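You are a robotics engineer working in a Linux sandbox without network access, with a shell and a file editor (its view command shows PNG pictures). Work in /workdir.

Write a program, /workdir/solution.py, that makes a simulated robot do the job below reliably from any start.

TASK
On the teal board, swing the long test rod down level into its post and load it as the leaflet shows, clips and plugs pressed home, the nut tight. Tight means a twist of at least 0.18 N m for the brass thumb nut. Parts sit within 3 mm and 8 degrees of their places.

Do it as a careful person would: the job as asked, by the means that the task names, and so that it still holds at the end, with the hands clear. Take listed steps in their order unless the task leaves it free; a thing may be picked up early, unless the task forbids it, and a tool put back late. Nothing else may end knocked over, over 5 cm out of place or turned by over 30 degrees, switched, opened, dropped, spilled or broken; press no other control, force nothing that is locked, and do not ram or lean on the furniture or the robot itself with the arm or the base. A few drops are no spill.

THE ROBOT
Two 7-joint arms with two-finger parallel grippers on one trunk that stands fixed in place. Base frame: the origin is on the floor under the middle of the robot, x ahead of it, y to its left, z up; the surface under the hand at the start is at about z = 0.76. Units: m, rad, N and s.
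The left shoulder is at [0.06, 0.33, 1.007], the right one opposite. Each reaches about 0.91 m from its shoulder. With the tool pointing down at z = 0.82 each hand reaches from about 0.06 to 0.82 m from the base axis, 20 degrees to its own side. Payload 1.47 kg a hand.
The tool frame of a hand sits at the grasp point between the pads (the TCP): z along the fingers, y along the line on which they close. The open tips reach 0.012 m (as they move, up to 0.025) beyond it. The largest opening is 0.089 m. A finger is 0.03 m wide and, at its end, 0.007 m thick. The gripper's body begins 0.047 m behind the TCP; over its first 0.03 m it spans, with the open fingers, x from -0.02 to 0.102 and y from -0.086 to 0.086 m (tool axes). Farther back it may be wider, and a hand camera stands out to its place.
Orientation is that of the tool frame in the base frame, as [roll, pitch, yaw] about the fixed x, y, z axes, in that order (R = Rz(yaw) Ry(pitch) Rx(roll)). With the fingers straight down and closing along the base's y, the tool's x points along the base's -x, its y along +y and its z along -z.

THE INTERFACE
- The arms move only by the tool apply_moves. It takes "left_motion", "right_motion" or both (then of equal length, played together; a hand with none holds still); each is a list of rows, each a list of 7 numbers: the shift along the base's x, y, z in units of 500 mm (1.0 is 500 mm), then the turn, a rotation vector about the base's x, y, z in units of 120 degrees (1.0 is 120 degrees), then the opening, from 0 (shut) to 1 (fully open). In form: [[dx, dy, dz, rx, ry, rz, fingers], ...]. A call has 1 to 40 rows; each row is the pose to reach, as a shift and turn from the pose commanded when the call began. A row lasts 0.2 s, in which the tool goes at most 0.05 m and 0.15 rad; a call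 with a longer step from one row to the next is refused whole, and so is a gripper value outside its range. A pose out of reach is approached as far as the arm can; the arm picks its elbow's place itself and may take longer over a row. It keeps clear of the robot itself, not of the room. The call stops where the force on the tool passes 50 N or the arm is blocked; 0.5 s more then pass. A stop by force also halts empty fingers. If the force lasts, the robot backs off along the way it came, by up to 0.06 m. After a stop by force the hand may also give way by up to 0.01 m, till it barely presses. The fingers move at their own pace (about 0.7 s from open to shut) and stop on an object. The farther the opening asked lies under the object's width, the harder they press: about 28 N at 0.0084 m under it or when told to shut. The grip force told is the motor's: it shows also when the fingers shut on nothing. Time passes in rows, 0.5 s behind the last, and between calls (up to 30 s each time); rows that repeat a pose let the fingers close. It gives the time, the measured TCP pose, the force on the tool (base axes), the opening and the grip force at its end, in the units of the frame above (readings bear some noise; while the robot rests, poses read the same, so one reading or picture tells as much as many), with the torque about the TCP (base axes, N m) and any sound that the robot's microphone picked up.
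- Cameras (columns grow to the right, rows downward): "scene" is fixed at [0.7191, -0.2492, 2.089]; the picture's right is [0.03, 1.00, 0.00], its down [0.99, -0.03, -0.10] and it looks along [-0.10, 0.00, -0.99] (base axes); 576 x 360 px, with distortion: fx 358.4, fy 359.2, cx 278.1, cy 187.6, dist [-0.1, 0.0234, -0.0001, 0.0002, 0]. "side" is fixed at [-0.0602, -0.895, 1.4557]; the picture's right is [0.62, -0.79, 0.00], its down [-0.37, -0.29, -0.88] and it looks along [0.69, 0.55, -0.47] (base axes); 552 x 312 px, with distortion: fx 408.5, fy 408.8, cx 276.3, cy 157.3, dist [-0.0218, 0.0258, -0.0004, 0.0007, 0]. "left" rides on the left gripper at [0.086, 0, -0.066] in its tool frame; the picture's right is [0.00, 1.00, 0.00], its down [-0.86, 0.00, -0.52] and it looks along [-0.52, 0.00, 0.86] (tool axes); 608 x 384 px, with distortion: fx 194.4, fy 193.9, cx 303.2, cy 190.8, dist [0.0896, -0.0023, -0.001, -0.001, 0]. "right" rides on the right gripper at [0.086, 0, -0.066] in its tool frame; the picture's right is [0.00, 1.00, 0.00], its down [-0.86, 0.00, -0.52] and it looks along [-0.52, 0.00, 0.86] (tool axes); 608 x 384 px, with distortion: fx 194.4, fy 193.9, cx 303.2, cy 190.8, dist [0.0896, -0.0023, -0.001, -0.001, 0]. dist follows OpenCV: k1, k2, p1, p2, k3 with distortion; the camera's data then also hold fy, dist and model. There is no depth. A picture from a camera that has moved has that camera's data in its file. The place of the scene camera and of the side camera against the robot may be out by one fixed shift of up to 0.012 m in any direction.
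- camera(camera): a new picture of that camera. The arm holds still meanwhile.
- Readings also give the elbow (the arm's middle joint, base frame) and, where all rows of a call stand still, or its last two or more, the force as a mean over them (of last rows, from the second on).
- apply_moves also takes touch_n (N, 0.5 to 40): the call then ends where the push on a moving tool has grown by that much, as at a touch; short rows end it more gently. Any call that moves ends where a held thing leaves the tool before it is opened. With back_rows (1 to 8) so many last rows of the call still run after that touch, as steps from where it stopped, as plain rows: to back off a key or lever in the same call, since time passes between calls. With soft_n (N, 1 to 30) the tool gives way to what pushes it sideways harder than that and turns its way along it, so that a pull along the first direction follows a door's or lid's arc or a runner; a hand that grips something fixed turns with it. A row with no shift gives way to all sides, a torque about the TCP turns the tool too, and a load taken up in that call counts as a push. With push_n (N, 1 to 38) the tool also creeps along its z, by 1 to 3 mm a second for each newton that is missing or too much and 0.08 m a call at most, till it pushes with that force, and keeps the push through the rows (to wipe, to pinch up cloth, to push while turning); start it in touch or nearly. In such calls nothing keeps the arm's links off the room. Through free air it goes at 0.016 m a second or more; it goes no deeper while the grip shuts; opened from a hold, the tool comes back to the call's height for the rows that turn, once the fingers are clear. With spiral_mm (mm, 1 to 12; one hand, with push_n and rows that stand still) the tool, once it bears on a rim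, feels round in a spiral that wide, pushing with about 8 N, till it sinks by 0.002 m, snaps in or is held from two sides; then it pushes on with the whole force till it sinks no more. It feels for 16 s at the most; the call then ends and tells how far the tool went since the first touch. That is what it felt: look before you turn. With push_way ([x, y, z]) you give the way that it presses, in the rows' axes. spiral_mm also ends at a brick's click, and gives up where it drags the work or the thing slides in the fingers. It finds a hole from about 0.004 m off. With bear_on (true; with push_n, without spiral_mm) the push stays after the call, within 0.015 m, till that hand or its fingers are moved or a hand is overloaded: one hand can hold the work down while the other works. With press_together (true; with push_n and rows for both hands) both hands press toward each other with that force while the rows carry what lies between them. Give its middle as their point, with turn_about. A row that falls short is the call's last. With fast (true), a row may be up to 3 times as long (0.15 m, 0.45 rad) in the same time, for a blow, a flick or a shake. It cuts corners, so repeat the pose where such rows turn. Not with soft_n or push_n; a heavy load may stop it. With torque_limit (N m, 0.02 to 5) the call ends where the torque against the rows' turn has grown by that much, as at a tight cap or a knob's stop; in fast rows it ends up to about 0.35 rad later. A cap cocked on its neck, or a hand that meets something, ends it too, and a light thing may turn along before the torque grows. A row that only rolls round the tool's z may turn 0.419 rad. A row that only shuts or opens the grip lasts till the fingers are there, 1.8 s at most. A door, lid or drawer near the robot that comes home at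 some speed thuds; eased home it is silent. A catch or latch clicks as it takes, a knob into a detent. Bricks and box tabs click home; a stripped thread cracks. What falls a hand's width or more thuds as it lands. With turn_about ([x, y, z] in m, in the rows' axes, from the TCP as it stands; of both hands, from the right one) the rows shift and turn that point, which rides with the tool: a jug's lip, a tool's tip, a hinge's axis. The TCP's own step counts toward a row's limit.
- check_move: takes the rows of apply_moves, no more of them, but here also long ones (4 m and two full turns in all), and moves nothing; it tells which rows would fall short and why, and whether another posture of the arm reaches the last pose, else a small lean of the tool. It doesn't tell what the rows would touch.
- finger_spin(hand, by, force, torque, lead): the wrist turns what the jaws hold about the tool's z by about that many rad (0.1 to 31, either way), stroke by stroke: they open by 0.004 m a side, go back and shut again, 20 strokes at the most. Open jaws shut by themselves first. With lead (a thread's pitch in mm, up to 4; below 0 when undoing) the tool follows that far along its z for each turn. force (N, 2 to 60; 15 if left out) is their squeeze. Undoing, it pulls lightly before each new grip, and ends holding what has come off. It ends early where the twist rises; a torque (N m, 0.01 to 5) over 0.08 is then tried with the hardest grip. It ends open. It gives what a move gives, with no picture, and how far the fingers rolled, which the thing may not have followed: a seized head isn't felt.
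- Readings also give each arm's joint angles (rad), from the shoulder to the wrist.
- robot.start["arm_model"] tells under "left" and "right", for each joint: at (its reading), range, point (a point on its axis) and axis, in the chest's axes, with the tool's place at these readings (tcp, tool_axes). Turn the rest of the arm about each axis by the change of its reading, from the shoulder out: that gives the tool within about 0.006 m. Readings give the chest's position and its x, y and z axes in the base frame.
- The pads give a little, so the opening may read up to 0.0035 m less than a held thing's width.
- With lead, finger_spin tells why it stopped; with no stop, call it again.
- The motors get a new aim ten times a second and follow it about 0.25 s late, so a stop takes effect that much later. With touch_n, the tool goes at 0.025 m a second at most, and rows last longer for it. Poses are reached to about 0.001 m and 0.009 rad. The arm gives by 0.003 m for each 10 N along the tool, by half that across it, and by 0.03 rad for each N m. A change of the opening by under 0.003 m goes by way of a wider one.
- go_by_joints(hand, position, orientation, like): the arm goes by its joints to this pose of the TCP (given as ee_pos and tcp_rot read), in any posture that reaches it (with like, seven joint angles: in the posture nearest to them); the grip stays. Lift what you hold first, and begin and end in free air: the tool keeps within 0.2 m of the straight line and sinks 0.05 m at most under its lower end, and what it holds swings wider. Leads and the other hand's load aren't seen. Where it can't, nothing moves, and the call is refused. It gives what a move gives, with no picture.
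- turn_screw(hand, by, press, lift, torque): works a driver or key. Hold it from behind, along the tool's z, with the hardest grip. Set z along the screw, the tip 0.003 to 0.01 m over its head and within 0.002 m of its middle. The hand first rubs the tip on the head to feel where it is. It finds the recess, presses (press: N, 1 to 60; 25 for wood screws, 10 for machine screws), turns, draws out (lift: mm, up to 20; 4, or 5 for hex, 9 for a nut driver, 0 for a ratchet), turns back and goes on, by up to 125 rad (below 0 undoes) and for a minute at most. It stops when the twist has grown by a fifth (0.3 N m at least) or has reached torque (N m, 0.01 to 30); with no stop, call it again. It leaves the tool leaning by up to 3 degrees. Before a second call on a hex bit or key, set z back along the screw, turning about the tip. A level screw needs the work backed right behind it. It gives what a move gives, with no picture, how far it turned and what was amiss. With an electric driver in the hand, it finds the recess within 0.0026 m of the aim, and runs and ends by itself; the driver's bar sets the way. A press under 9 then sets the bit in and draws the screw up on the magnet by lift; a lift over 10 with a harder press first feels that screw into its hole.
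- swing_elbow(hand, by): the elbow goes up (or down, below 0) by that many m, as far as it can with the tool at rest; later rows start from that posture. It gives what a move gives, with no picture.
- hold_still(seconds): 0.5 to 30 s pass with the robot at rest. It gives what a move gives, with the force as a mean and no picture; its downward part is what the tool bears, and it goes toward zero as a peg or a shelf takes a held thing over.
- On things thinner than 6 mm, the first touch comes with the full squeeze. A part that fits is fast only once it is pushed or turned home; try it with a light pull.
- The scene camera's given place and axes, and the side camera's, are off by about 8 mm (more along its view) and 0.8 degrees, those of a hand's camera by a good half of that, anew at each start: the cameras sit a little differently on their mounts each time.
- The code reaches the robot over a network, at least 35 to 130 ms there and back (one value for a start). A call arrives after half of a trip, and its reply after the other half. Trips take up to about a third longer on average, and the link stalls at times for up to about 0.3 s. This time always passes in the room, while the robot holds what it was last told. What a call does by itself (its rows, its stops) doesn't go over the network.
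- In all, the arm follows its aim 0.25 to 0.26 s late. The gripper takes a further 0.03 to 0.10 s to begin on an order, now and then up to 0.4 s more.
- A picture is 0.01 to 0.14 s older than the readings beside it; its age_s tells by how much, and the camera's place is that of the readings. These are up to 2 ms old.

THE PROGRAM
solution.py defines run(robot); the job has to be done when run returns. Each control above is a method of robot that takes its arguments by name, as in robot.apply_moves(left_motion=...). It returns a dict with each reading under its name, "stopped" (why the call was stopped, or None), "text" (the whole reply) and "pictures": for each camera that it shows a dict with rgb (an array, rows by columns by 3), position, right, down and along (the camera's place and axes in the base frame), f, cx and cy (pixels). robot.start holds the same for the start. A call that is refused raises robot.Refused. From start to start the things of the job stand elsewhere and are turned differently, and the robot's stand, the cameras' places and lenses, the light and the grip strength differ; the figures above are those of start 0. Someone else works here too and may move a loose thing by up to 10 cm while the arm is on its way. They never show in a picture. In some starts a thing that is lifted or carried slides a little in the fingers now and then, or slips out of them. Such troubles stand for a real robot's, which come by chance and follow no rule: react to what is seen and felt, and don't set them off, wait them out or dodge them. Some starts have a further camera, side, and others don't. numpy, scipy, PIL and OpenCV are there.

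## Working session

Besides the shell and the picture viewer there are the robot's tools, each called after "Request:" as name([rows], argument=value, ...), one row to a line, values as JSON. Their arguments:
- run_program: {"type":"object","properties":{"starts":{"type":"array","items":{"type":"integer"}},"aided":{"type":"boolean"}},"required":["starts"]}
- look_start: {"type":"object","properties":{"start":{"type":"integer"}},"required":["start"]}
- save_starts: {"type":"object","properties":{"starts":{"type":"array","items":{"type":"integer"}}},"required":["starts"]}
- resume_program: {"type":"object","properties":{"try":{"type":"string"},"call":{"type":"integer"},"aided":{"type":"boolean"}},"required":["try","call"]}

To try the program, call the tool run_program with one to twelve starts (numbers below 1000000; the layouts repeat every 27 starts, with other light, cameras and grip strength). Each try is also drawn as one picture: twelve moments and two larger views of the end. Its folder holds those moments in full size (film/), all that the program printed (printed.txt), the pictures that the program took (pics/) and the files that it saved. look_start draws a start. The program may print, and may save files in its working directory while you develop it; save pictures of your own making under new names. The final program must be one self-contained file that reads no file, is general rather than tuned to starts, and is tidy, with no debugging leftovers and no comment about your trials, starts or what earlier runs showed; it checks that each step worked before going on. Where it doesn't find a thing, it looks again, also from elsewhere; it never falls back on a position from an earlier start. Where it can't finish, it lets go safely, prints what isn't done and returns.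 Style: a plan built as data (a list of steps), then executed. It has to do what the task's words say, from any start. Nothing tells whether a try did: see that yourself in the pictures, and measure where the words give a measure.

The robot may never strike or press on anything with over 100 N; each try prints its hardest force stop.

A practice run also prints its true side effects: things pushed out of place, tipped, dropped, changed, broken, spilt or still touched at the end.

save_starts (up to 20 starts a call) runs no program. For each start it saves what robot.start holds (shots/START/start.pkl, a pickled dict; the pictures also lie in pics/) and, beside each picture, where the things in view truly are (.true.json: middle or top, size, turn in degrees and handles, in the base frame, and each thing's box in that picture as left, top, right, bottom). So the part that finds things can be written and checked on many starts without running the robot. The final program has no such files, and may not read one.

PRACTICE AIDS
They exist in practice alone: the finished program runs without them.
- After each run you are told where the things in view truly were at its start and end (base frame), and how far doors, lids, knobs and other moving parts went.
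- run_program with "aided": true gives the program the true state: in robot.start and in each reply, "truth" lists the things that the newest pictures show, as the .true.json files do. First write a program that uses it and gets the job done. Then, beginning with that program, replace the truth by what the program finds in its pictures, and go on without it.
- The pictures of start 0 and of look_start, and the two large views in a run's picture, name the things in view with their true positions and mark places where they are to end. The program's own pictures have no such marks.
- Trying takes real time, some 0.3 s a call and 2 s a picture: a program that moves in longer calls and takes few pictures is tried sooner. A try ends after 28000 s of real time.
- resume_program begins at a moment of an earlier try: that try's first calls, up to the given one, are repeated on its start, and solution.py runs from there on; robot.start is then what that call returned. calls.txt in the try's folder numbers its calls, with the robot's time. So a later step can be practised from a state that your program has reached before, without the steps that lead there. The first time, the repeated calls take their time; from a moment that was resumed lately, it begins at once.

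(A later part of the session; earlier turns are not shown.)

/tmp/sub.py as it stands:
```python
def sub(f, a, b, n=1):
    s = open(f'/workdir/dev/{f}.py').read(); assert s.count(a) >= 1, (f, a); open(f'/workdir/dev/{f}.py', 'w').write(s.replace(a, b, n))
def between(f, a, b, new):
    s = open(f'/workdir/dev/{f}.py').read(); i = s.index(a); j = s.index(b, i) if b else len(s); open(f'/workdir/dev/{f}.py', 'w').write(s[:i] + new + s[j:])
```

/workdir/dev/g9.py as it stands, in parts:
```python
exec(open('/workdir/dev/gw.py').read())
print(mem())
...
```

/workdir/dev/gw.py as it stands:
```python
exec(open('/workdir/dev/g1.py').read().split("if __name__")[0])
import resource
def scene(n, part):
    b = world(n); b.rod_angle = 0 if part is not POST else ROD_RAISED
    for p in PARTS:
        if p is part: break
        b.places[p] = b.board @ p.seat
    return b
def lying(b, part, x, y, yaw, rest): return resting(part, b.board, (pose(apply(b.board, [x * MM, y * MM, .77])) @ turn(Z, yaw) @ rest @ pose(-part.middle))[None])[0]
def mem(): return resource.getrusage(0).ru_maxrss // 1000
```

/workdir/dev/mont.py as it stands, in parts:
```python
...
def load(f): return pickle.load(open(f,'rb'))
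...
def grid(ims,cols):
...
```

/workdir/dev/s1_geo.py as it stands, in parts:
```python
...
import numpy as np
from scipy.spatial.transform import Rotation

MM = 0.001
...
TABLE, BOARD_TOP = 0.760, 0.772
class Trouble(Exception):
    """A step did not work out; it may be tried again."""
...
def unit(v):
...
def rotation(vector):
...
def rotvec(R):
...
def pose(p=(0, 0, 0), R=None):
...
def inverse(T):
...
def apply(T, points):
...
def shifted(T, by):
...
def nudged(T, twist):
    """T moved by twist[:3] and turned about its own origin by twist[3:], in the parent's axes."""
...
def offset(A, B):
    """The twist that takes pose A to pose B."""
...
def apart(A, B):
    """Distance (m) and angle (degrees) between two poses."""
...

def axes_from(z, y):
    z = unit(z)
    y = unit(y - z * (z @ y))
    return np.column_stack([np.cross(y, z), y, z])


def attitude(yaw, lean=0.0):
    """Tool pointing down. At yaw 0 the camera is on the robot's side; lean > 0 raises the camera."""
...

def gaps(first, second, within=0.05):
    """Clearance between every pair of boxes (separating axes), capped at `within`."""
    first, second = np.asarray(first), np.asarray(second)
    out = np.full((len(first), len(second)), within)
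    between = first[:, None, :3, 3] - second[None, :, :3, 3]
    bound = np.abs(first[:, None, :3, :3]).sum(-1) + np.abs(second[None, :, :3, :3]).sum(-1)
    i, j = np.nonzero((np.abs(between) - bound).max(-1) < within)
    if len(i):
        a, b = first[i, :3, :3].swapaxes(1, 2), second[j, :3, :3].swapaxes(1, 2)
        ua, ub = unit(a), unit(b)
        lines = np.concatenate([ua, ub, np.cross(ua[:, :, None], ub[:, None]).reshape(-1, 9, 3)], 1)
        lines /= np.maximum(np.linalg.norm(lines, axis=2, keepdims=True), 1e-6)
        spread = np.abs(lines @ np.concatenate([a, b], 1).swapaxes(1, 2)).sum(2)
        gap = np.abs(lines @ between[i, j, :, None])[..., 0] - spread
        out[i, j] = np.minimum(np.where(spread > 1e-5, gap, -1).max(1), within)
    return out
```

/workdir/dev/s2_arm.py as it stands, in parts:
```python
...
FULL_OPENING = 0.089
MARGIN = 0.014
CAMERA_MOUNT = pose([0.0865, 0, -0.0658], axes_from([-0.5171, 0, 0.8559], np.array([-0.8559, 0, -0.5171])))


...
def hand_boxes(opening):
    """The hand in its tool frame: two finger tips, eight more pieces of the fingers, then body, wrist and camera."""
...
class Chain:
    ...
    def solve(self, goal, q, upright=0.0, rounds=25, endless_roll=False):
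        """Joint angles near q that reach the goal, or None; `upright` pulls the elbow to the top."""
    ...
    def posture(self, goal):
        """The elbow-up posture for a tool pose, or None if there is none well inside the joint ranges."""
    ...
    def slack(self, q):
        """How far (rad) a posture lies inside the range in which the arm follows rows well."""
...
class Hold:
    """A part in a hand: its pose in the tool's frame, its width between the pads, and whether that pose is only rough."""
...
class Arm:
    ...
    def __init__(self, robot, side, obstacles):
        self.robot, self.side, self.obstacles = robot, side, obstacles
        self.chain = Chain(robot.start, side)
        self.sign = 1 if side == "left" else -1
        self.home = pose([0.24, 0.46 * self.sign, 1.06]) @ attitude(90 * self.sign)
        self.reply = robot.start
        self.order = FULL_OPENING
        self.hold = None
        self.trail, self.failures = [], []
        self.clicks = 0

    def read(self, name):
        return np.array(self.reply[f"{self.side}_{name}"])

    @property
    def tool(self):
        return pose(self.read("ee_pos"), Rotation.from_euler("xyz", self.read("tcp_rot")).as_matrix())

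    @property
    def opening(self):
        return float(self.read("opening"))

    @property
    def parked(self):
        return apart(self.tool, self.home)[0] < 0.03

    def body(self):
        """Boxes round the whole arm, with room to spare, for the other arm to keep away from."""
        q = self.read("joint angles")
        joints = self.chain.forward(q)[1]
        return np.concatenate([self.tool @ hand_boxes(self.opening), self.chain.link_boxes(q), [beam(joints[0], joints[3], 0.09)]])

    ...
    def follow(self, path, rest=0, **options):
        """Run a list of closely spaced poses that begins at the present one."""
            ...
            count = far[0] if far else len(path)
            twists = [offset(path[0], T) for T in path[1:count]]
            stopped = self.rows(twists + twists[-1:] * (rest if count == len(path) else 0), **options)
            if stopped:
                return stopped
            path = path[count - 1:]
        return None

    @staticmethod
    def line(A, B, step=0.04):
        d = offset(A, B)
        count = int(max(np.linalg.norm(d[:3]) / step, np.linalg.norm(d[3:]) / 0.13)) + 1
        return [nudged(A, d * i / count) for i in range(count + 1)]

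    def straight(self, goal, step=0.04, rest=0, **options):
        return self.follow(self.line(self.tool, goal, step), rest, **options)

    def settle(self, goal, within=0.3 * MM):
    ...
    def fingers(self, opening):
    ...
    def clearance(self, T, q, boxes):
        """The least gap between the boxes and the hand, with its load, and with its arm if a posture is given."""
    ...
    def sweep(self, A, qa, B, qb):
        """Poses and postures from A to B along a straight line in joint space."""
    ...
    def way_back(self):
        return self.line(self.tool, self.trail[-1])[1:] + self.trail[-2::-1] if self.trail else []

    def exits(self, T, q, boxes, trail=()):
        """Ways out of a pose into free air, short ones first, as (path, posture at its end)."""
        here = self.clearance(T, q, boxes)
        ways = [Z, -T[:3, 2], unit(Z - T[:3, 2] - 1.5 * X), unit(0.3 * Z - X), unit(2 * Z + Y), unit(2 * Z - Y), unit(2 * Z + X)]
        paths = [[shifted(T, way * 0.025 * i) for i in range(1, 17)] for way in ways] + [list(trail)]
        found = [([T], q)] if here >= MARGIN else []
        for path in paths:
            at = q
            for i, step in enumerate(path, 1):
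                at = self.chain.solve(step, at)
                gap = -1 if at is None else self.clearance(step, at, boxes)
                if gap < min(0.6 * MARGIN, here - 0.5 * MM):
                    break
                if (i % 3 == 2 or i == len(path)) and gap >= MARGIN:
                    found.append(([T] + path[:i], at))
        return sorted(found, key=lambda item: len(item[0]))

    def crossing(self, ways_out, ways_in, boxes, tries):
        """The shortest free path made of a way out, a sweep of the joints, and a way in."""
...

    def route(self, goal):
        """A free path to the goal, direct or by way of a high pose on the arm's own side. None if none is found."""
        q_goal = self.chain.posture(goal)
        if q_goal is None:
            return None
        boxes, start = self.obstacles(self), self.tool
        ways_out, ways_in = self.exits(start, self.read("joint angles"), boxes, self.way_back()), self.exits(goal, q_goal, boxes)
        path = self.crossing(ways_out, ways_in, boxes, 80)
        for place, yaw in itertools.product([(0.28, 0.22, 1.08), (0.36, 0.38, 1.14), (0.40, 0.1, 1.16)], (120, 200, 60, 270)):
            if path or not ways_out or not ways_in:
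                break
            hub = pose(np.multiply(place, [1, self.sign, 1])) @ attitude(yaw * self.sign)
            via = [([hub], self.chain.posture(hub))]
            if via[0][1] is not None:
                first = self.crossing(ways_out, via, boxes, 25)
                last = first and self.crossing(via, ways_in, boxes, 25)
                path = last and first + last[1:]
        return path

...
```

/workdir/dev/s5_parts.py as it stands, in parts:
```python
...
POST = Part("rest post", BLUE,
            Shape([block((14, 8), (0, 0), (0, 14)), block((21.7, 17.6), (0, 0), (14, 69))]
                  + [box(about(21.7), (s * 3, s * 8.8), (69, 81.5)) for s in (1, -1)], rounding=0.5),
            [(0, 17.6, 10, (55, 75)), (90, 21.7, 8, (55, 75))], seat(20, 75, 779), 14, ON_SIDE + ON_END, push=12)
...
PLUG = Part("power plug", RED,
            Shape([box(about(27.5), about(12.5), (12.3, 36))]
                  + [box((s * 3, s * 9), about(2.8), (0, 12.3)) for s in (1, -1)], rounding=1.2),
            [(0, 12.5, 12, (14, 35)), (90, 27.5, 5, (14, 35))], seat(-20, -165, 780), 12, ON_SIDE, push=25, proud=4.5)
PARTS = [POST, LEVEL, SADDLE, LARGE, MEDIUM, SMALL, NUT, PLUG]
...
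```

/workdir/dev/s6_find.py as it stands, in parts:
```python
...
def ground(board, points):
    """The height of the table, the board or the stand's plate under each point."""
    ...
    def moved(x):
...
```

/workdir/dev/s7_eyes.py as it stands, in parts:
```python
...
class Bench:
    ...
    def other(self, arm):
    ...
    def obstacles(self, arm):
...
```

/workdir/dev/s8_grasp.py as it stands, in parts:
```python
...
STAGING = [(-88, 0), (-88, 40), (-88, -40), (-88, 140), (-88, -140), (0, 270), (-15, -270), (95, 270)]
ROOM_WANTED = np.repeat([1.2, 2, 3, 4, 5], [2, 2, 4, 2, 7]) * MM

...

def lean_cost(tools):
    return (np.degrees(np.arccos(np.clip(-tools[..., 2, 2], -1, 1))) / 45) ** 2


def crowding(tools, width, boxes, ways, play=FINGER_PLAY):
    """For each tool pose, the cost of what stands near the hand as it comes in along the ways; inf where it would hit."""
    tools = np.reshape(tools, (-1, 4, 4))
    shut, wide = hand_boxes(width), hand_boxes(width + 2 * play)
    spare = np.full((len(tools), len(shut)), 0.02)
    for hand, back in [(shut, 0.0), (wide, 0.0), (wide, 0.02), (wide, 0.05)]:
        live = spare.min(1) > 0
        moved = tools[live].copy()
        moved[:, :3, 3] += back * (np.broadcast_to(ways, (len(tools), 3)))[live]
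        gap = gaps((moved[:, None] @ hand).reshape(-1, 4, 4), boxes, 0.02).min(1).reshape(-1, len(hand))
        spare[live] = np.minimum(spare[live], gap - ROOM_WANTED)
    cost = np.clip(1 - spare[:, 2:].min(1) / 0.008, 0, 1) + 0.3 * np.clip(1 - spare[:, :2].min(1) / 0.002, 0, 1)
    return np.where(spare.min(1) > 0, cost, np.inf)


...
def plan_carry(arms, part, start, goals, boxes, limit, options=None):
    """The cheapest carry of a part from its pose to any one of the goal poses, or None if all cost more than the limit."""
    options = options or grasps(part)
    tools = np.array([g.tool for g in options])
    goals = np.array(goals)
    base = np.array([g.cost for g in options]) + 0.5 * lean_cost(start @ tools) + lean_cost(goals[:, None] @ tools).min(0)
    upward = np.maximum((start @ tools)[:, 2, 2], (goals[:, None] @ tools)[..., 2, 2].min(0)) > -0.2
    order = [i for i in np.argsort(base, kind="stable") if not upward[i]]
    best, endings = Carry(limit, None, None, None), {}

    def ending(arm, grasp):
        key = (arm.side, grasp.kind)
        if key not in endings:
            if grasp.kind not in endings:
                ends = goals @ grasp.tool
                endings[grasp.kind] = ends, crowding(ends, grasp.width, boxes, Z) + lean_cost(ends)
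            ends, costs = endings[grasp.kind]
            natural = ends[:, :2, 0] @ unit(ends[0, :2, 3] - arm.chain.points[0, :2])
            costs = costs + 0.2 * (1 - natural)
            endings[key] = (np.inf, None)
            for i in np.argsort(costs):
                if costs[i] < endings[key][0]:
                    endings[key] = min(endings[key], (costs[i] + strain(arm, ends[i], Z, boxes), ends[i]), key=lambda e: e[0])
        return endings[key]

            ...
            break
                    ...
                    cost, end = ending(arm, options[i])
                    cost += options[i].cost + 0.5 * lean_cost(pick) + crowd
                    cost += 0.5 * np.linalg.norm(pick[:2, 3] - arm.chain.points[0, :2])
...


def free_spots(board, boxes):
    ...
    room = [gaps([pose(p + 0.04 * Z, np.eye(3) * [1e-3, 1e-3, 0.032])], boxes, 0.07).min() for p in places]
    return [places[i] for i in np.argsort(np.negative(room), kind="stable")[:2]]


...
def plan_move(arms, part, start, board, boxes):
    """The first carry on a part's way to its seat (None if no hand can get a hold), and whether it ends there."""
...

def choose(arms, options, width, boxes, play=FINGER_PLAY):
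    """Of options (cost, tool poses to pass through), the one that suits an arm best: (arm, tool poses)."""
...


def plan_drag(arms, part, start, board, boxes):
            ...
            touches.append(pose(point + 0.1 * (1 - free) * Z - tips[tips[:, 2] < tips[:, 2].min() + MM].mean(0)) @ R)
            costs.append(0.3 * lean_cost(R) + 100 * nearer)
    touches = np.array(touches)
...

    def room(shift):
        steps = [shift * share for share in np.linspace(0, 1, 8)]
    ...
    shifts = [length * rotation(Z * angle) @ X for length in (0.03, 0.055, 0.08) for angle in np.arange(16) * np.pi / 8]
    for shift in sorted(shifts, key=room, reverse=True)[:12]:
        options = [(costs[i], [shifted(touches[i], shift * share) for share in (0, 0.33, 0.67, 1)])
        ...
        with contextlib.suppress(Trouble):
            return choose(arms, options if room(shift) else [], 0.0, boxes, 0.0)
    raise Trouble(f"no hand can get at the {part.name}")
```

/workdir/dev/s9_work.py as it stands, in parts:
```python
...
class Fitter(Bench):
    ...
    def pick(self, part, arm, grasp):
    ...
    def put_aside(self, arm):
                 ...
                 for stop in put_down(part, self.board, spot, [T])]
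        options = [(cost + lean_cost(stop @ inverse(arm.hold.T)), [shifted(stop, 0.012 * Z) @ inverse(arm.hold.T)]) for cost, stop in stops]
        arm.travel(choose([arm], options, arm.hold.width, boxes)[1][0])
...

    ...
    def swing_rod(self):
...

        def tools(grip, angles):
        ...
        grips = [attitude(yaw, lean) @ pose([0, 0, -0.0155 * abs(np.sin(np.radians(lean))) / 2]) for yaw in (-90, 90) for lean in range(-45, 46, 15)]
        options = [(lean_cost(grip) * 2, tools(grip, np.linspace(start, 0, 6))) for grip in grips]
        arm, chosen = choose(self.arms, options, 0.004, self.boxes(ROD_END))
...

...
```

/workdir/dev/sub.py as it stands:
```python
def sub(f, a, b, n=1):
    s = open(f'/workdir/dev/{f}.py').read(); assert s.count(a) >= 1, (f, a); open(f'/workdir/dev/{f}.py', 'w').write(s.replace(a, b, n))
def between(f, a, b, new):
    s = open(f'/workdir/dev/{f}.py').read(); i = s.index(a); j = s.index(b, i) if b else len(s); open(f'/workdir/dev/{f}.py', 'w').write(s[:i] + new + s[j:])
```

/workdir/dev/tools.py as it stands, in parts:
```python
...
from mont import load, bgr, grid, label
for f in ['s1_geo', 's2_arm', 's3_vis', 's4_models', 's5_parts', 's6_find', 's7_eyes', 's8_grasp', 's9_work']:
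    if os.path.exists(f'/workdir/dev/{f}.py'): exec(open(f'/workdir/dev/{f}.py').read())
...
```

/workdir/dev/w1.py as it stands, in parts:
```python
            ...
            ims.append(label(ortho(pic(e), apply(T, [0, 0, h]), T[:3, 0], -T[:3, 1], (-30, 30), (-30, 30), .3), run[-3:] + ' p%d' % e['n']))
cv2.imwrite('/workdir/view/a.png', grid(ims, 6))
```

```bash
cd /workdir; cat > /tmp/e1.py <<'E'
exec(open('/workdir/dev/sub.py').read())
between('s1_geo', 'def gaps(', None, '''def gaps(first, second, within=0.05):
    """Clearance between every pair of boxes (separating axes), capped at `within`."""
    first, second = np.asarray(first), np.asarray(second)
    if len(first) > 400:
        return np.concatenate([gaps(first[i:i + 400], second, within) for i in range(0, len(first), 400)])
    out = np.full((len(first), len(second)), within)
    middles, halves = ([B[:, :3, 3] for B in (first, second)], [np.abs(B[:, :3, :3]).sum(-1) for B in (first, second)])
    near = np.ones(out.shape, bool)
    for k in range(3):
        near &= np.abs(middles[0][:, k, None] - middles[1][:, k]) - halves[0][:, k, None] - halves[1][:, k] < within
    i, j = np.nonzero(near)
    if len(i):
        a, b = first[i, :3, :3].swapaxes(1, 2), second[j, :3, :3].swapaxes(1, 2)
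        ua, ub = unit(a), unit(b)
        lines = np.concatenate([ua, ub, np.cross(ua[:, :, None], ub[:, None]).reshape(-1, 9, 3)], 1)
        lines /= np.maximum(np.linalg.norm(lines, axis=2, keepdims=True), 1e-6)
        spread = np.abs(lines @ np.concatenate([a, b], 1).swapaxes(1, 2)).sum(2)
        gap = np.abs(lines @ (middles[0][i] - middles[1][j])[..., None])[..., 0] - spread
        out[i, j] = np.minimum(np.where(spread > 1e-5, gap, -1).max(1), within)
    return out


def room(poses, mine, boxes, within):
    """For each pose of a set of boxes, the least clearance that each of them has, capped at `within`."""
    pieces = [gaps((poses[i:i + 16, None] @ mine).reshape(-1, 4, 4), boxes, within).min(1) for i in range(0, len(poses), 16)]
    return np.concatenate(pieces + [[]]).reshape(-1, len(mine))
''')
sub('s1_geo', '''    if len(first) > 400:
        return np.concatenate([gaps(first[i:i + 400], second, within) for i in range(0, len(first), 400)])
''', '')
sub('s8_grasp', '''        gap = gaps((moved[:, None] @ hand).reshape(-1, 4, 4), boxes, 0.02).min(1).reshape(-1, len(hand))
        spare[live] = np.minimum(spare[live], gap - ROOM_WANTED)
''', '''        spare[live] = np.minimum(spare[live], room(moved, hand, boxes, 0.013) - ROOM_WANTED)
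''')
sub('s8_grasp', '''def lean_cost(tools):
    return (np.degrees(np.arccos(np.clip(-tools[..., 2, 2], -1, 1))) / 45) ** 2
''', '''def lean_cost(rise):
    """The cost of a tool's lean, from the upward part of its z axis."""
    return (np.degrees(np.arccos(np.clip(-rise, -1, 1))) / 45) ** 2
''')
sub('s8_grasp', '''    base = np.array([g.cost for g in options]) + 0.5 * lean_cost(start @ tools) + lean_cost(goals[:, None] @ tools).min(0)
    upward = np.maximum((start @ tools)[:, 2, 2], (goals[:, None] @ tools)[..., 2, 2].min(0)) > -0.2
    order = [i for i in np.argsort(base, kind="stable") if not upward[i]]
''', '''    rise_first, rise_last = tools[:, :3, 2] @ start[2, :3], (np.unique(goals[:, 2, :3].round(3), axis=0) @ tools[:, :3, 2].T).min(0)
    base = np.array([g.cost for g in options]) + 0.5 * lean_cost(rise_first) + lean_cost(rise_last)
    order = np.argsort(base, kind="stable")
    order = order[np.maximum(rise_first, rise_last)[order] < -0.2]
''')
sub('s8_grasp', 'crowding(ends, grasp.width, boxes, Z) + lean_cost(ends)', 'crowding(ends, grasp.width, boxes, Z) + lean_cost(ends[:, 2, 2])')
sub('s8_grasp', '0.5 * lean_cost(pick) + crowd', '0.5 * lean_cost(pick[2, 2]) + crowd')
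sub('s8_grasp', '0.3 * lean_cost(R) +', '0.3 * lean_cost(R[2, 2]) +')
sub('s8_grasp', '    def room(shift):', '    def gain(shift):'); sub('s8_grasp', 'key=room', 'key=gain'); sub('s8_grasp', 'if room(shift) else', 'if gain(shift) else')
sub('s9_work', 'lean_cost(stop @ inverse(arm.hold.T))', 'lean_cost((stop @ inverse(arm.hold.T))[2, 2])')
sub('s9_work', 'lean_cost(grip) * 2', 'lean_cost(grip[2, 2]) * 2')
E
python3 /tmp/e1.py; python3 dev/g9.py; grep -n "gaps(" dev/s[2-9]_*.py | cut -c1-170
```

```text
85
bubble level 5568 None False 3.7s 225
  drag <class 'tuple'> 2.3s 225
thumb nut 33552 None False 6.9s 236
  drag <class 'tuple'> 2.4s 236
weight saddle 5464 None False 2.7s 254
  drag <class '__main__.Trouble'> 2.1s 254
dev/s2_arm.py:190:        if gaps(self.tool @ swept, boxes).min() < 0.008:
dev/s2_arm.py:192:                    if gaps(path[-1] @ swept, boxes).min() > 0.008]
dev/s2_arm.py:202:        return gaps(np.concatenate(mine), boxes).min()
dev/s7_eyes.py:138:            if cost > base[i] + 3 or gaps(tools[i] @ hand_boxes(FULL_OPENING), boxes, 0.02).min() < 1.2 * MARGIN:
dev/s7_eyes.py:142:                if q is not None and gaps(arm.chain.link_boxes(q), boxes).min() > 1.2 * MARGIN:
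dev/s8_grasp.py:41:            free[g.kind] = gaps(g.tool @ palm, part.solids, 0.01).min() > 3 * MM
dev/s8_grasp.py:84:        if q is None or gaps(arm.chain.link_boxes(q), boxes).min() < 0.01:
dev/s8_grasp.py:145:    room = [gaps([pose(p + 0.04 * Z, np.eye(3) * [1e-3, 1e-3, 0.032])], boxes, 0.07).min() for p in places]
dev/s8_grasp.py:218:        bumps = min(gaps(shifted(start, step + 0.003 * Z) @ part.solids, boxes).min() for step in steps[1:])
dev/s8_grasp.py:223:        return sum(gaps([beam(foot, foot + 0.15 * Z, MM)], group, most).min() for group, most in zip(near, (0.03, 0.09)))
dev/s9_work.py:57:        heights = itertools.takewhile(lambda h: gaps(shifted(arm.tool, h * Z) @ hand_boxes(grasp.width), self.boxes()).min() > MM,
dev/s9_work.py:89:                if gaps(shifted(tool, (arm.hold.part.proud + 0.004) * Z) @ hand_boxes(arm.opening), self.boxes()).min() < 0:
```

```bash
cd /workdir; cat > dev/w2.py <<'E'
exec(open('/workdir/dev/lg.py').read().split("if __name__")[0])
import collections
for run in sorted(glob.glob('/workdir/runs/015*/log.pk')):
    L = pickle.load(open(run, 'rb'))
    print(run[-10:-7], ' '.join('%s%.2f' % ({None: 'h'}.get(e['subject'], 'r' if e['subject'] == 'test rod' else ''), e['fits'][-1][2]) for e in L if e['fits'] and e['fits'][-1][0] in ('weight saddle', 'test rod')))
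E
python3 dev/w2.py
```

```text
109 r1.28 r1.13 1.06 0.96 0.90 1.31 h1.24 h1.52 1.19
110 r1.24 r0.90 1.15 1.21 1.25 1.67 h1.47 h1.72 1.43
112 r1.57 r1.63 0.71 1.09 0.00 0.00 0.89 1.41 1.38 0.44 0.97 0.32 0.00 0.00 0.54 0.86 0.81 0.00 0.94 0.40 0.98 1.21 1.19 1.83 h1.72 h1.62 1.25
113 r1.21 r0.95 1.28 1.25 1.24 1.70 h1.63 h1.59 1.45
114 r1.32 r0.89 1.32 0.87 1.05 1.43 1.16 1.37 1.86 h1.61 h1.23 h1.51 h0.63 h1.49 1.30 1.33 1.55 1.41 h1.27 h1.34 1.14 1.30 1.17 1.58 h1.49 h1.50 1.02
124 r1.24 r1.24 1.14 1.37 1.15 1.69 h1.33 h1.43 h1.41 1.30 1.13
127 r1.24 r0.86 1.33 0.92 0.81 0.48 1.17 1.23 1.26 1.66 h1.37 h1.36 h1.31 h1.26 1.18 1.12 1.20 1.63 h1.62 h1.49 1.20
128 r1.10 r0.77 1.13 1.27 1.21 1.45 h1.34 h1.52 1.23
130 r1.31 r1.08 1.06 1.01 1.07 1.42 h1.31 h1.26 1.30
```

```bash
cd /workdir; cat > /tmp/e2.py <<'E'
exec(open('/workdir/dev/sub.py').read())
sub('s2_arm', 'MARGIN = 0.014\n', 'MARGIN = 0.014\nLOADED_STEP = 0.015\n')
sub('s2_arm', '''    def exits(self, T, q, boxes, trail=()):''', '''    def exits(self, T, q, boxes, trail=()):''')
sub('s2_arm', "paths = [[shifted(T, way * 0.025 * i) for i in range(1, 17)] for way in ways] + [list(trail)]",
 "stride = 0.008 if self.hold else 0.025\n        paths = [[shifted(T, way * stride * i) for i in range(1, 17)] for way in ways] + [list(trail)]")
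between('s2_arm', '    def route(self, goal):', None, '''    def passable(self, path, q, boxes):
        """Whether the arm can follow a path from a posture without meeting anything."""
        for T in path:
            q = self.chain.solve(T, q, upright=0.5)
            if q is None or self.chain.slack(q) < -0.1 or self.clearance(T, q, boxes) < 0.7 * MARGIN:
                return False
        return True

    def route(self, goal, preferred):
        """A free path to the goal, or None: a preferred one, a direct one, or one by a high pose on the arm's own side."""
        q_goal = self.chain.posture(goal)
        if q_goal is None:
            return None
        boxes, start = self.obstacles(self), self.tool
        ways_out, ways_in = self.exits(start, self.read("joint angles"), boxes, self.way_back()), self.exits(goal, q_goal, boxes)
        for (out, qa), (back, qb) in itertools.product(ways_out[:2], ways_in[:2]) if preferred else ():
            for path in preferred(self.sweep(out[-1], qa, back[-1], qb)[0], boxes):
                if self.passable(path, qa, boxes):
                    return out[:-1] + path + back[-2::-1]
        path = self.crossing(ways_out, ways_in, boxes, 80)
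        for place, yaw in itertools.product([(0.28, 0.22, 1.08), (0.36, 0.38, 1.14), (0.40, 0.1, 1.16)], (120, 200, 60, 270)):
            if path or not ways_out or not ways_in:
                break
            hub = pose(np.multiply(place, [1, self.sign, 1])) @ attitude(yaw * self.sign)
            via = [([hub], self.chain.posture(hub))]
            if via[0][1] is not None:
                first = self.crossing(ways_out, via, boxes, 25)
                last = first and self.crossing(via, ways_in, boxes, 25)
                path = last and first + last[1:]
        return path

    def travel(self, goal, rest=3, preferred=None):
        for _ in range(2):
            path = self.route(goal, preferred)
            if path is None:
                self.failures.append(goal)
                raise Trouble(f"no free way for the {self.side} hand")
            stopped = self.follow(finer(path, LOADED_STEP) if self.hold else path, rest)
            self.trail = path[:1 + int(np.argmin([sum(apart(T, self.tool) * np.array([1, 0.003])) for T in path]))]
            if stopped:
                self.failures += [] if self.emptied else [goal]
                raise Trouble(f"the {self.side} hand was stopped on its way: {stopped}")
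            distance, angle = apart(self.tool, goal)
            if distance < 0.008 and angle < 3:
                return
        self.failures.append(goal)
        raise Trouble(f"the {self.side} hand fell short of its goal")
''')
between('s2_arm', '''    @staticmethod
    def line(''', '    def straight(', '')
sub('s2_arm', 'self.follow(self.line(self.tool, goal, step), rest', 'self.follow(finer([self.tool, goal], step), rest')
sub('s2_arm', 'self.line(self.tool, self.trail[-1])[1:]', 'finer([self.tool, self.trail[-1]], 0.04)[1:]')
sub('s2_arm', '''    def body(self):''', '''    @property
    def emptied(self):
        """Whether the last move ended with nothing between the fingers."""
        return self.opening < 0.003 or "left the" in (self.reply["stopped"] or "")

    def body(self):''')
sub('s2_arm', '''        self.reply = robot.start
''', '''        self.reply = dict(robot.start, stopped=None)
''')
sub('s2_arm', "self.failures += [] if self.emptied else [goal]", "self.failures += [] if self.hold and self.emptied else [goal]")
sub('s1_geo', '''def axes_from(z, y):''', '''def finer(path, step):
    """A path with poses put in between, so that none is more than a step (m) or 0.13 rad from the next."""
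    out = list(path[:1])
    for A, B in zip(path, path[1:]):
        d = offset(A, B)
        count = int(max(np.linalg.norm(d[:3]) / step, np.linalg.norm(d[3:]) / 0.13) - 0.01) + 1
        out += [nudged(A, d * i / count) for i in range(1, count + 1)]
    return out


def axes_from(z, y):''')
sub('s8_grasp', '''def choose(arms,''', '''def low_ways(arm, board, swept, boxes):
    """Paths with the ends and the turn of a swept one on which the held part stays low, those over most open ground first."""
    first, last, load = swept[0], swept[-1], apply(arm.hold.T, arm.hold.part.middle)
    yaw = sum(offset(A, B)[5] for A, B in zip(swept, swept[1:]))
    tilt = rotvec(rotation(-yaw * Z) @ last[:3, :3] @ first[:3, :3].T)
    mine = np.concatenate([hand_boxes(arm.opening), arm.hold.T @ arm.hold.part.solids])
    lane = apply(board, [(x * MM, y * MM, 0) for x, y in OPEN_LANE])
    middle_line = np.concatenate([np.linspace(a, b, 8) for a, b in zip(lane, lane[1:])])

    def spread(corners):
        run = np.r_[0, np.cumsum(np.linalg.norm(np.diff(corners, axis=0), axis=1) + 1e-6)]
        shares = np.linspace(0, 1, int(max(run[-1] / LOADED_STEP, (abs(yaw) + np.linalg.norm(tilt)) / 0.08)) + 2)
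        return np.column_stack([np.interp(shares * run[-1], run, column) for column in np.transpose(corners)])

    def hazard(points):
        astray = np.linalg.norm(points[:, None, :2] - middle_line[:, :2], axis=2).min(1)
        weight = (1 + astray / 0.05) * (0.02 + np.maximum(points[:, 2] - ground(board, points), 0))
        return np.linalg.norm(np.diff(points, axis=0), axis=1) @ (weight[1:] + weight[:-1])

    def raised(track):
        tools = np.array([pose(point, rotation(share * yaw * Z) @ rotation(share * tilt) @ first[:3, :3]) @ pose(-load)
                          for share, point in zip(np.linspace(0, 1, len(track)), track)])
        skyline = np.max([(height + 0.008) * (room(shifted(tools, height * Z), mine, boxes, MARGIN).min(1) < MARGIN)
                          for height in TABLE + np.arange(0, 0.3, 0.008)], axis=0)
        steps = np.abs(np.arange(len(track))[:, None] - np.arange(len(track)))
        tools[:, 2, 3] += (skyline - 2 * LOADED_STEP * steps).max(1)
        return finer([first, *tools, last], 2 * LOADED_STEP)
    ends = [apply(T, load) * [1, 1, 0] for T in (first, last)]
    stretches = [lane[min(i, j):max(i, j) + 1][::1 if j > i else -1] for i, j in itertools.product(range(len(lane)), repeat=2)]
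    tracks = sorted((spread([ends[0], *stretch, ends[1]]) for stretch in stretches), key=hazard)[:4] + [spread(ends)]
    return sorted(map(raised, tracks), key=lambda path: hazard(np.array([apply(T, load) for T in path])))


def choose(arms,''')
sub('s8_grasp', 'ROOM_WANTED =', 'OPEN_LANE = [(100, -285), (-10, -285), (-80, -235), (-85, -120), (-85, 0), (-85, 120), (-75, 235), (10, 265), (100, 250)]\nROOM_WANTED =')
sub('s8_grasp', '''    room = [gaps([pose(p + 0.04''', '''    free = [gaps([pose(p + 0.04''')
sub('s8_grasp', 'np.negative(room)', 'np.negative(free)')
E
python3 /tmp/e2.py; cat > dev/g10.py <<'E'
exec(open('/workdir/dev/gw.py').read())
def put(arm, T, w):
    q = arm.chain.posture(T); arm.reply = {'stopped': None, f'{arm.side}_ee_pos': T[:3, 3], f'{arm.side}_tcp_rot': Rotation.from_matrix(T[:3, :3]).as_euler('xyz'), f'{arm.side}_opening': w, f'{arm.side}_joint angles': q}; return q is not None
import matplotlib; matplotlib.use('Agg')
E
python3 -c "import matplotlib; print(matplotlib.__version__)"
```

```text
Traceback (most recent call last):
  File "<string>", line 1, in <module>
    import matplotlib; print(matplotlib.__version__)
    ^^^^^^^^^^^^^^^^^
ModuleNotFoundError: No module named 'matplotlib'
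```

```bash
cd /workdir; cat >> dev/gw.py <<'E'
def put(arm, T, w):
    q = arm.chain.posture(T); arm.reply = {'stopped': None, f'{arm.side}_ee_pos': T[:3, 3], f'{arm.side}_tcp_rot': Rotation.from_matrix(T[:3, :3]).as_euler('xyz'), f'{arm.side}_opening': w, f'{arm.side}_joint angles': q}; return q is not None
def px(b, P): L = apply(inverse(b.board), P) * 1000; return np.int32(np.stack([400 - L[..., 1] * .9, 230 - L[..., 0] * .9], -1))
def plan_view(b):
    im = np.full((410, 800, 3), 255, np.uint8)
    for B in sorted(b.boxes(), key=lambda B: B[2, 3] + np.abs(B[2, :3]).sum()):
        top = B[2, 3] + np.abs(B[2, :3]).sum(); g = int(np.clip(235 - (top - .76) * 700, 90, 240))
        cv2.fillConvexPoly(im, cv2.convexHull(px(b, apply(B, list(itertools.product((-1, 1), repeat=3))))), (g, g, g))
    return im
E
cat > dev/g10.py <<'E'
exec(open('/workdir/dev/gw.py').read())
ims = []
for n in map(int, sys.argv[1:]):
    im = plan_view(scene(n, PLUG)); line = str(n % 27)
    for part in PARTS:
        b = scene(n, part); T = b.places[part]
        for k in range(3):
            c, direct = plan_move(b.arms, part, T, b.board, b.boxes(part))
            if c is None: line += ' none'; break
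            b.places.pop(part, None); arm = c.arm; put(b.other(arm), b.other(arm).home, .08); arm.trail = []
            pick = T @ c.grasp.tool; lift = .022 + (part is POST) * 0
            put(arm, shifted(pick, lift * Z), c.grasp.width); arm.hold = Hold(part, inverse(c.grasp.tool), c.grasp.width, False)
            goal = shifted(c.goal @ c.grasp.tool, ((part.entry + .007 - part.proud) if direct else .012) * Z)
            used = []; ok = arm.passable
            arm.passable = lambda *a: used.append(ok(*a)) or used[-1]
            t0 = time.time(); path = arm.route(goal, functools.partial(low_ways, arm, b.board)); del arm.passable
            if path is None: line += ' NOWAY'; break
            P = np.array([apply(S @ arm.hold.T, part.middle) for S in finer(path, .015)]); h = P[:, 2] - ground(b.board, P)
            line += f' | {part.name[:3]} {"" if used and used[-1] else "SWEEP"}{len(used)} n{len(P)} h{h.mean() * 1000:.0f}/{h.max() * 1000:.0f} {time.time() - t0:.1f}s'
            for p, z in zip(px(b, P), h): cv2.circle(im, tuple(map(int, p)), 2, (int(255 * max(0, 1 - z / .1)), 0, int(min(255, 255 * z / .12))), -1)
            arm.hold = None; T = c.goal
            if direct: break
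    print(line, flush=True); ims.append(im)
cv2.imwrite('/workdir/view/a.png', grid(ims, 2))
E
python3 dev/g10.py 54 55 60 73
```

```text
0 | res SWEEP20 n85 h193/285 5.7s | bub 1 n74 h94/180 2.0s | wei 1 n30 h95/146 1.1s | lar 1 n36 h89/169 0.5s | med 1 n29 h98/169 0.5s | sma 1 n29 h97/169 0.5s | thu 1 n53 h70/171 0.6s | pow 1 n37 h35/55 0.5sTraceback (most recent call last):
  File "/workdir/dev/g10.py", line 6, in <module>
    b = scene(n, part); T = b.places[part]
                            ~~~~~~~~^^^^^^
KeyError: <__main__.Part object at 0x7f7efc910290>
```

View /workdir/view/a.png

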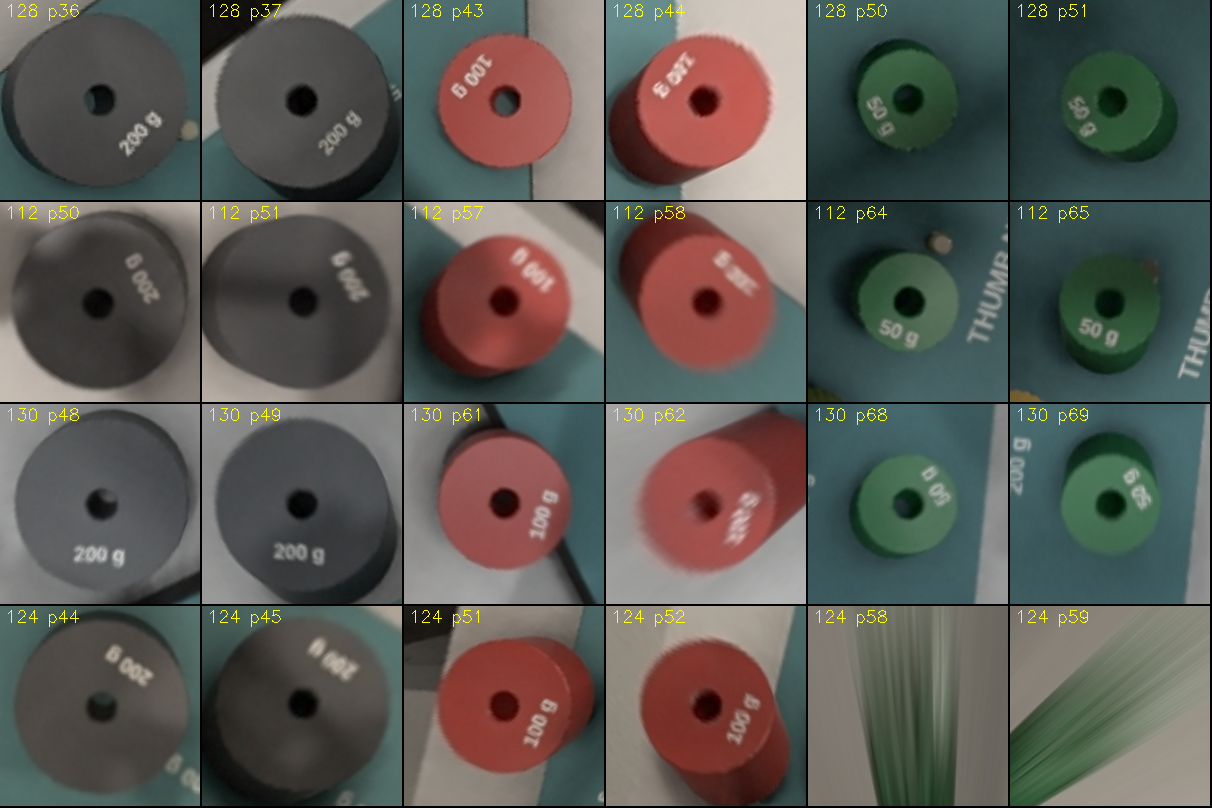

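```bash
cd /workdir; cat > /tmp/e3.py <<'E'
exec(open('/workdir/dev/sub.py').read())
between('s8_grasp', 'def low_ways(', 'def choose(arms,', '''def cheapest_cells(costs, first, last):
    """The cheapest chain of neighbouring cells between two cells of a grid, with its cost (inf if there is none)."""
    total = np.full(costs.shape, np.inf)
    total[last] = 0
    for _ in range(2 * sum(costs.shape)):
        total = np.minimum(total, costs + ndimage.minimum_filter(total, 3))
    chain = [first]
    while 0 < total[chain[-1]] < np.inf:
        near = itertools.product(*(range(max(i - 1, 0), min(i + 2, size)) for i, size in zip(chain[-1], costs.shape)))
        chain.append(min(near, key=total.__getitem__))
    return total[first], chain


def low_ways(arm, board, swept, boxes):
    """Paths with the ends and the turn of a swept one, on which the held part stays low over open ground; the best first."""
    first, last, load = swept[0], swept[-1], apply(arm.hold.T, arm.hold.part.middle)
    yaw = sum(offset(A, B)[5] for A, B in zip(swept, swept[1:]))
    tilt = rotvec(rotation(-yaw * Z) @ last[:3, :3] @ first[:3, :3].T)
    mine = np.concatenate([hand_boxes(arm.opening), arm.hold.T @ arm.hold.part.solids])
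    ends = np.array([apply(T, load) for T in (first, last)])
    heights = np.arange(TABLE + 0.02, ends[:, 2].max() + 0.12, 0.01)
    lane = apply(board, [(x * MM, y * MM, 0) for x, y in OPEN_LANE])
    open_ground = np.concatenate([np.linspace(a, b, 8) for a, b in zip(lane, lane[1:])])

    def spread(stretch):
        corners = np.array([ends[0], *stretch, ends[1]]) * [1, 1, 0]
        run = np.r_[0, np.cumsum(np.linalg.norm(np.diff(corners, axis=0), axis=1) + 1e-6)]
        return np.column_stack([np.interp(np.linspace(0, run[-1], int(run[-1] / LOADED_STEP) + 2), run, c) for c in corners.T])

    def hazard(track):
        return 1 + np.linalg.norm(track[:, None] - open_ground, axis=2).min(1) / 0.05

    def plan(track, turning):
        """Follow a track, and turn the hand where the given share of it is done."""
        steps, turns = len(track) - 1, int((abs(yaw) + np.linalg.norm(tilt)) / 0.13) + 1
        begin, length = turning * steps, max(turns, 1)
        track = track[np.int32(np.r_[np.arange(int(begin)), np.full(length, begin), np.arange(int(begin), steps + 1)])]
        shares = np.clip((np.arange(len(track)) - int(begin)) / length, 0, 1)
        tools = np.array([pose(point, rotation(share * yaw * Z) @ rotation(share * tilt) @ first[:3, :3]) @ pose(-load)
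                          for share, point in zip(shares, track)])
        free = np.array([room(shifted(tools, h * Z), mine, boxes, MARGIN).min(1) >= MARGIN for h in heights])
        costs = np.where(free, (heights[:, None] - ground(board, track) + 0.02) * hazard(track), np.inf)
        cells = [(np.searchsorted(heights, end[2]), k) for end, k in zip(ends, (0, len(track) - 1))]
        costs[cells[0]] = 0.1
        total, chain = cheapest_cells(costs, *cells)
        return total, [first] + [shifted(tools[k], heights[h] * Z) for h, k in chain[1:-1]] + [last]
    stretches = [lane[min(i, j):max(i, j) + 1][::1 if j > i else -1] for i, j in itertools.product(range(len(lane)), repeat=2)]
    tracks = sorted(map(spread, stretches), key=lambda track: hazard(track).sum())[:2] + [spread([])]
    plans = sorted((plan(track, turning) for track in tracks for turning in (0.1, 0.4, 0.7)), key=lambda found: found[0])
    return [path for total, path in plans if total < np.inf]


''')
sub('s1_geo', 'from scipy.spatial', 'from scipy import ndimage\nfrom scipy.spatial')
s = open('/workdir/dev/g10.py').read().replace("b = scene(n, part); T = b.places[part]", "b = scene(n, part); T = b.places.get(part)\n        if T is None: continue"); open('/workdir/dev/g10.py', 'w').write(s)
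E
python3 /tmp/e3.py; python3 dev/g10.py 54 55 60 73
```

```text
0 | res SWEEP16 n85 h193/285 5.7s | bub 1 n76 h73/128 1.0s | wei 1 n29 h102/146 0.5s | lar 1 n39 h96/169 0.7s | med 1 n37 h100/169 0.7s | sma 1 n31 h110/169 0.6s | thu 1 n48 h79/171 1.0s | pow 1 n44 h44/78 0.6s
1 | res 1 n79 h81/138 1.3s | bub 1 n75 h93/182 0.9s | wei 1 n24 h107/146 0.5s | lar 1 n29 h115/169 0.5s | med 1 n49 h81/169 0.8s | thu 1 n48 h78/171 0.9s | pow 1 n57 h45/78 0.5s | pow 1 n45 h39/58 0.5s
6 | res 1 n79 h81/138 0.9s | bub 1 n84 h65/125 0.9s | wei 1 n51 h73/122 0.6s | wei 1 n27 h50/63 0.6s | wei 1 n27 h99/146 0.5s | lar 1 n31 h108/169 0.7s | med 1 n38 h99/169 0.7s | sma 1 n30 h107/168 0.7s | thu 1 n35 h99/171 0.8s | pow 1 n39 h38/58 0.7s
19 | res 1 n79 h81/138 1.1s | bub 1 n52 h44/88 0.6s | bub 1 n53 h56/125 0.9s | wei 1 n78 h49/110 0.9s | wei 1 n26 h50/63 0.6s | wei 1 n27 h99/146 0.5s | lar 1 n28 h118/169 0.5s | med 1 n41 h94/169 0.6s | sma 1 n50 h77/168 1.3s | thu 1 n57 h77/170 1.2s none
```

View /workdir/view/a.png

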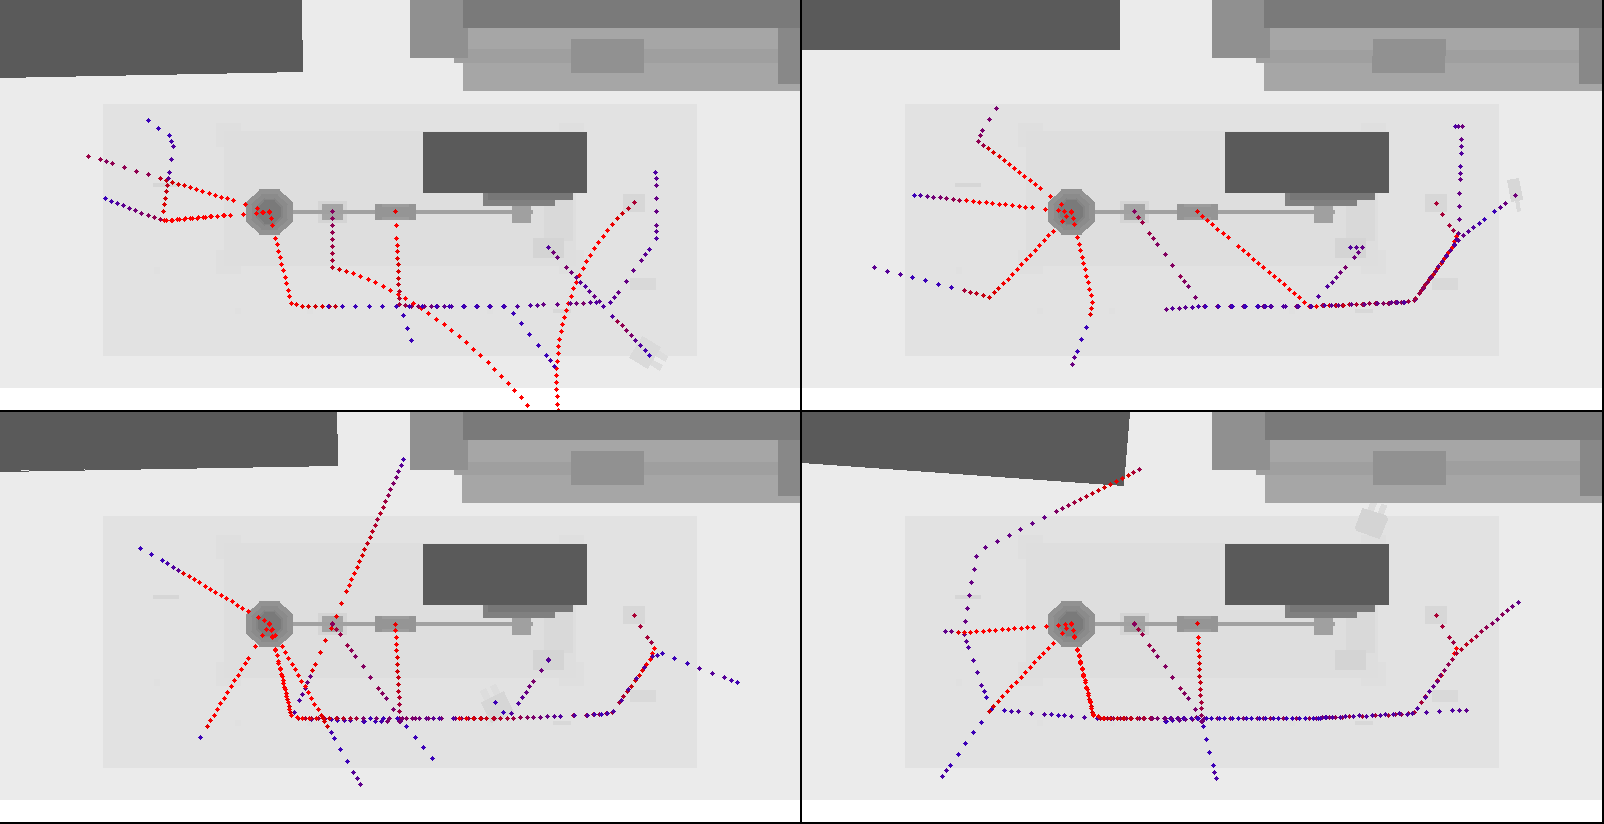

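```bash
cd /workdir; cat > /tmp/e3.py <<'E'
exec(open('/workdir/dev/sub.py').read())
between('s8_grasp', '    for _ in range(2 * sum(costs.shape)):', '    return total[first], chain', '''    for _ in range(2 * sum(costs.shape)):
        total = np.minimum(total, costs + ndimage.minimum_filter(total, footprint=ndimage.generate_binary_structure(2, 1)))
    chain = [first]
    while 0 < total[chain[-1]] < np.inf:
        near = np.clip(np.add(chain[-1], [(1, 0), (-1, 0), (0, 1), (0, -1)]), 0, np.subtract(costs.shape, 1))
        chain.append(min(map(tuple, near), key=total.__getitem__))
''')
E
python3 /tmp/e3.py; cat > /tmp/t.py <<'E'
exec(open('/workdir/dev/gw.py').read())
for n in (54, 55, 76+2, 57):
    part = POST; b = scene(n, part); T = b.places[part]
    c, direct = plan_move(b.arms, part, T, b.board, b.boxes(part)); b.places.pop(part); arm = c.arm; put(b.other(arm), b.other(arm).home, .08)
    pick = T @ c.grasp.tool; put(arm, shifted(pick, .022 * Z), c.grasp.width); arm.hold = Hold(part, inverse(c.grasp.tool), c.grasp.width, False)
    goal = shifted(c.goal @ c.grasp.tool, .021 * Z); print(n % 27, arm.side, c.grasp.kind, arm.read('joint angles').round(2), arm.chain.posture(goal).round(2))
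    def passable(path, q, boxes):
        for i, T in enumerate(path):
            q = arm.chain.solve(T, q, upright=.5)
            if q is None or arm.chain.slack(q) < -.1 or arm.clearance(T, q, boxes) < .7 * MARGIN:
                print('   ', i, len(path), (apply(inverse(b.board), T[:3, 3]) * 1000).round(), q is not None and (q.round(2), round(arm.chain.slack(q), 2), round(arm.clearance(T, q, boxes), 4), round(arm.clearance(T, None, boxes), 4))); return False
        return True
    arm.passable = passable; arm.route(goal, functools.partial(low_ways, arm, b.board))
E
python3 /tmp/t.py | head -20
```

```text
0 right (0, -15, 9, 5) [-0.05  0.26  0.    1.99  0.33  0.93  1.32] [ 0.74  0.84 -0.01  1.03 -0.19  1.44 -0.8 ]
    59 64 [-28.  55. 901.] (array([ 0.68,  0.57,  0.08,  1.43, -0.24,  1.33, -0.74]), np.float64(0.82), np.float64(0.0084), np.float64(0.0215))
    63 68 [-29.  54. 901.] (array([ 0.69,  0.56,  0.06,  1.44, -0.23,  1.33, -0.75]), np.float64(0.84), np.float64(0.0089), np.float64(0.0208))
    63 68 [-28.  55. 901.] (array([ 0.69,  0.57,  0.06,  1.43, -0.23,  1.33, -0.75]), np.float64(0.83), np.float64(0.0084), np.float64(0.0215))
    59 64 [-29.  54. 901.] (array([ 0.68,  0.57,  0.08,  1.44, -0.24,  1.33, -0.74]), np.float64(0.82), np.float64(0.0088), np.float64(0.0208))
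    59 64 [-27.  58. 901.] (array([ 0.68,  0.58,  0.08,  1.41, -0.24,  1.34, -0.74]), np.float64(0.81), np.float64(0.0089), np.float64(0.0241))
    63 68 [-28.  57. 901.] (array([ 0.7 ,  0.57,  0.06,  1.42, -0.23,  1.33, -0.75]), np.float64(0.82), np.float64(0.0095), np.float64(0.0235))
    63 68 [-27.  58. 901.] (array([ 0.69,  0.58,  0.06,  1.42, -0.23,  1.34, -0.75]), np.float64(0.82), np.float64(0.009), np.float64(0.0241))
    59 64 [-28.  57. 901.] (array([ 0.68,  0.57,  0.08,  1.42, -0.24,  1.34, -0.74]), np.float64(0.82), np.float64(0.0094), np.float64(0.0235))
    59 64 [-27.  55. 901.] (array([ 0.68,  0.57,  0.08,  1.43, -0.24,  1.33, -0.74]), np.float64(0.82), np.float64(0.0082), np.float64(0.0216))
    63 68 [-29.  54. 901.] (array([ 0.69,  0.56,  0.06,  1.44, -0.23,  1.33, -0.75]), np.float64(0.84), np.float64(0.009), np.float64(0.0208))
    65 70 [-27.  55. 901.] (array([ 0.69,  0.57,  0.06,  1.43, -0.23,  1.33, -0.75]), np.float64(0.83), np.float64(0.0083), np.float64(0.0216))
    59 64 [-29.  54. 901.] (array([ 0.68,  0.57,  0.08,  1.44, -0.24,  1.33, -0.74]), np.float64(0.82), np.float64(0.0089), np.float64(0.0208))
    59 64 [-27.  58. 901.] (array([ 0.68,  0.58,  0.08,  1.41, -0.24,  1.34, -0.74]), np.float64(0.81), np.float64(0.0088), np.float64(0.0243))
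    65 70 [-27.  58. 901.] (array([ 0.7 ,  0.58,  0.06,  1.41, -0.23,  1.34, -0.75]), np.float64(0.81), np.float64(0.0089), np.float64(0.0243))
    60 65 [-26.  58. 901.] (array([ 0.68,  0.58,  0.08,  1.41, -0.24,  1.34, -0.74]), np.float64(0.81), np.float64(0.0087), np.float64(0.0245))
    68 73 [-26.  58. 901.] (array([ 0.7 ,  0.58,  0.05,  1.41, -0.23,  1.34, -0.75]), np.float64(0.81), np.float64(0.0088), np.float64(0.0245))
1 right (0, -30, 0, 14) [-0.13  0.18 -0.01  2.16  0.64  0.98  1.02] [ 0.85  0.88 -0.01  1.01 -0.33  1.65 -0.69]
24 right (0, -15, 5, 10) [-0.13  0.44  0.    1.74  0.31  1.02  1.28] [ 0.63  0.87 -0.02  1.   -0.2   1.43 -0.91]
    57 62 [-28.  50. 898.] (array([ 0.55,  0.59,  0.08,  1.41, -0.27,  1.31, -0.85]), np.float64(0.81), np.float64(0.0086), np.float64(0.0175))
```

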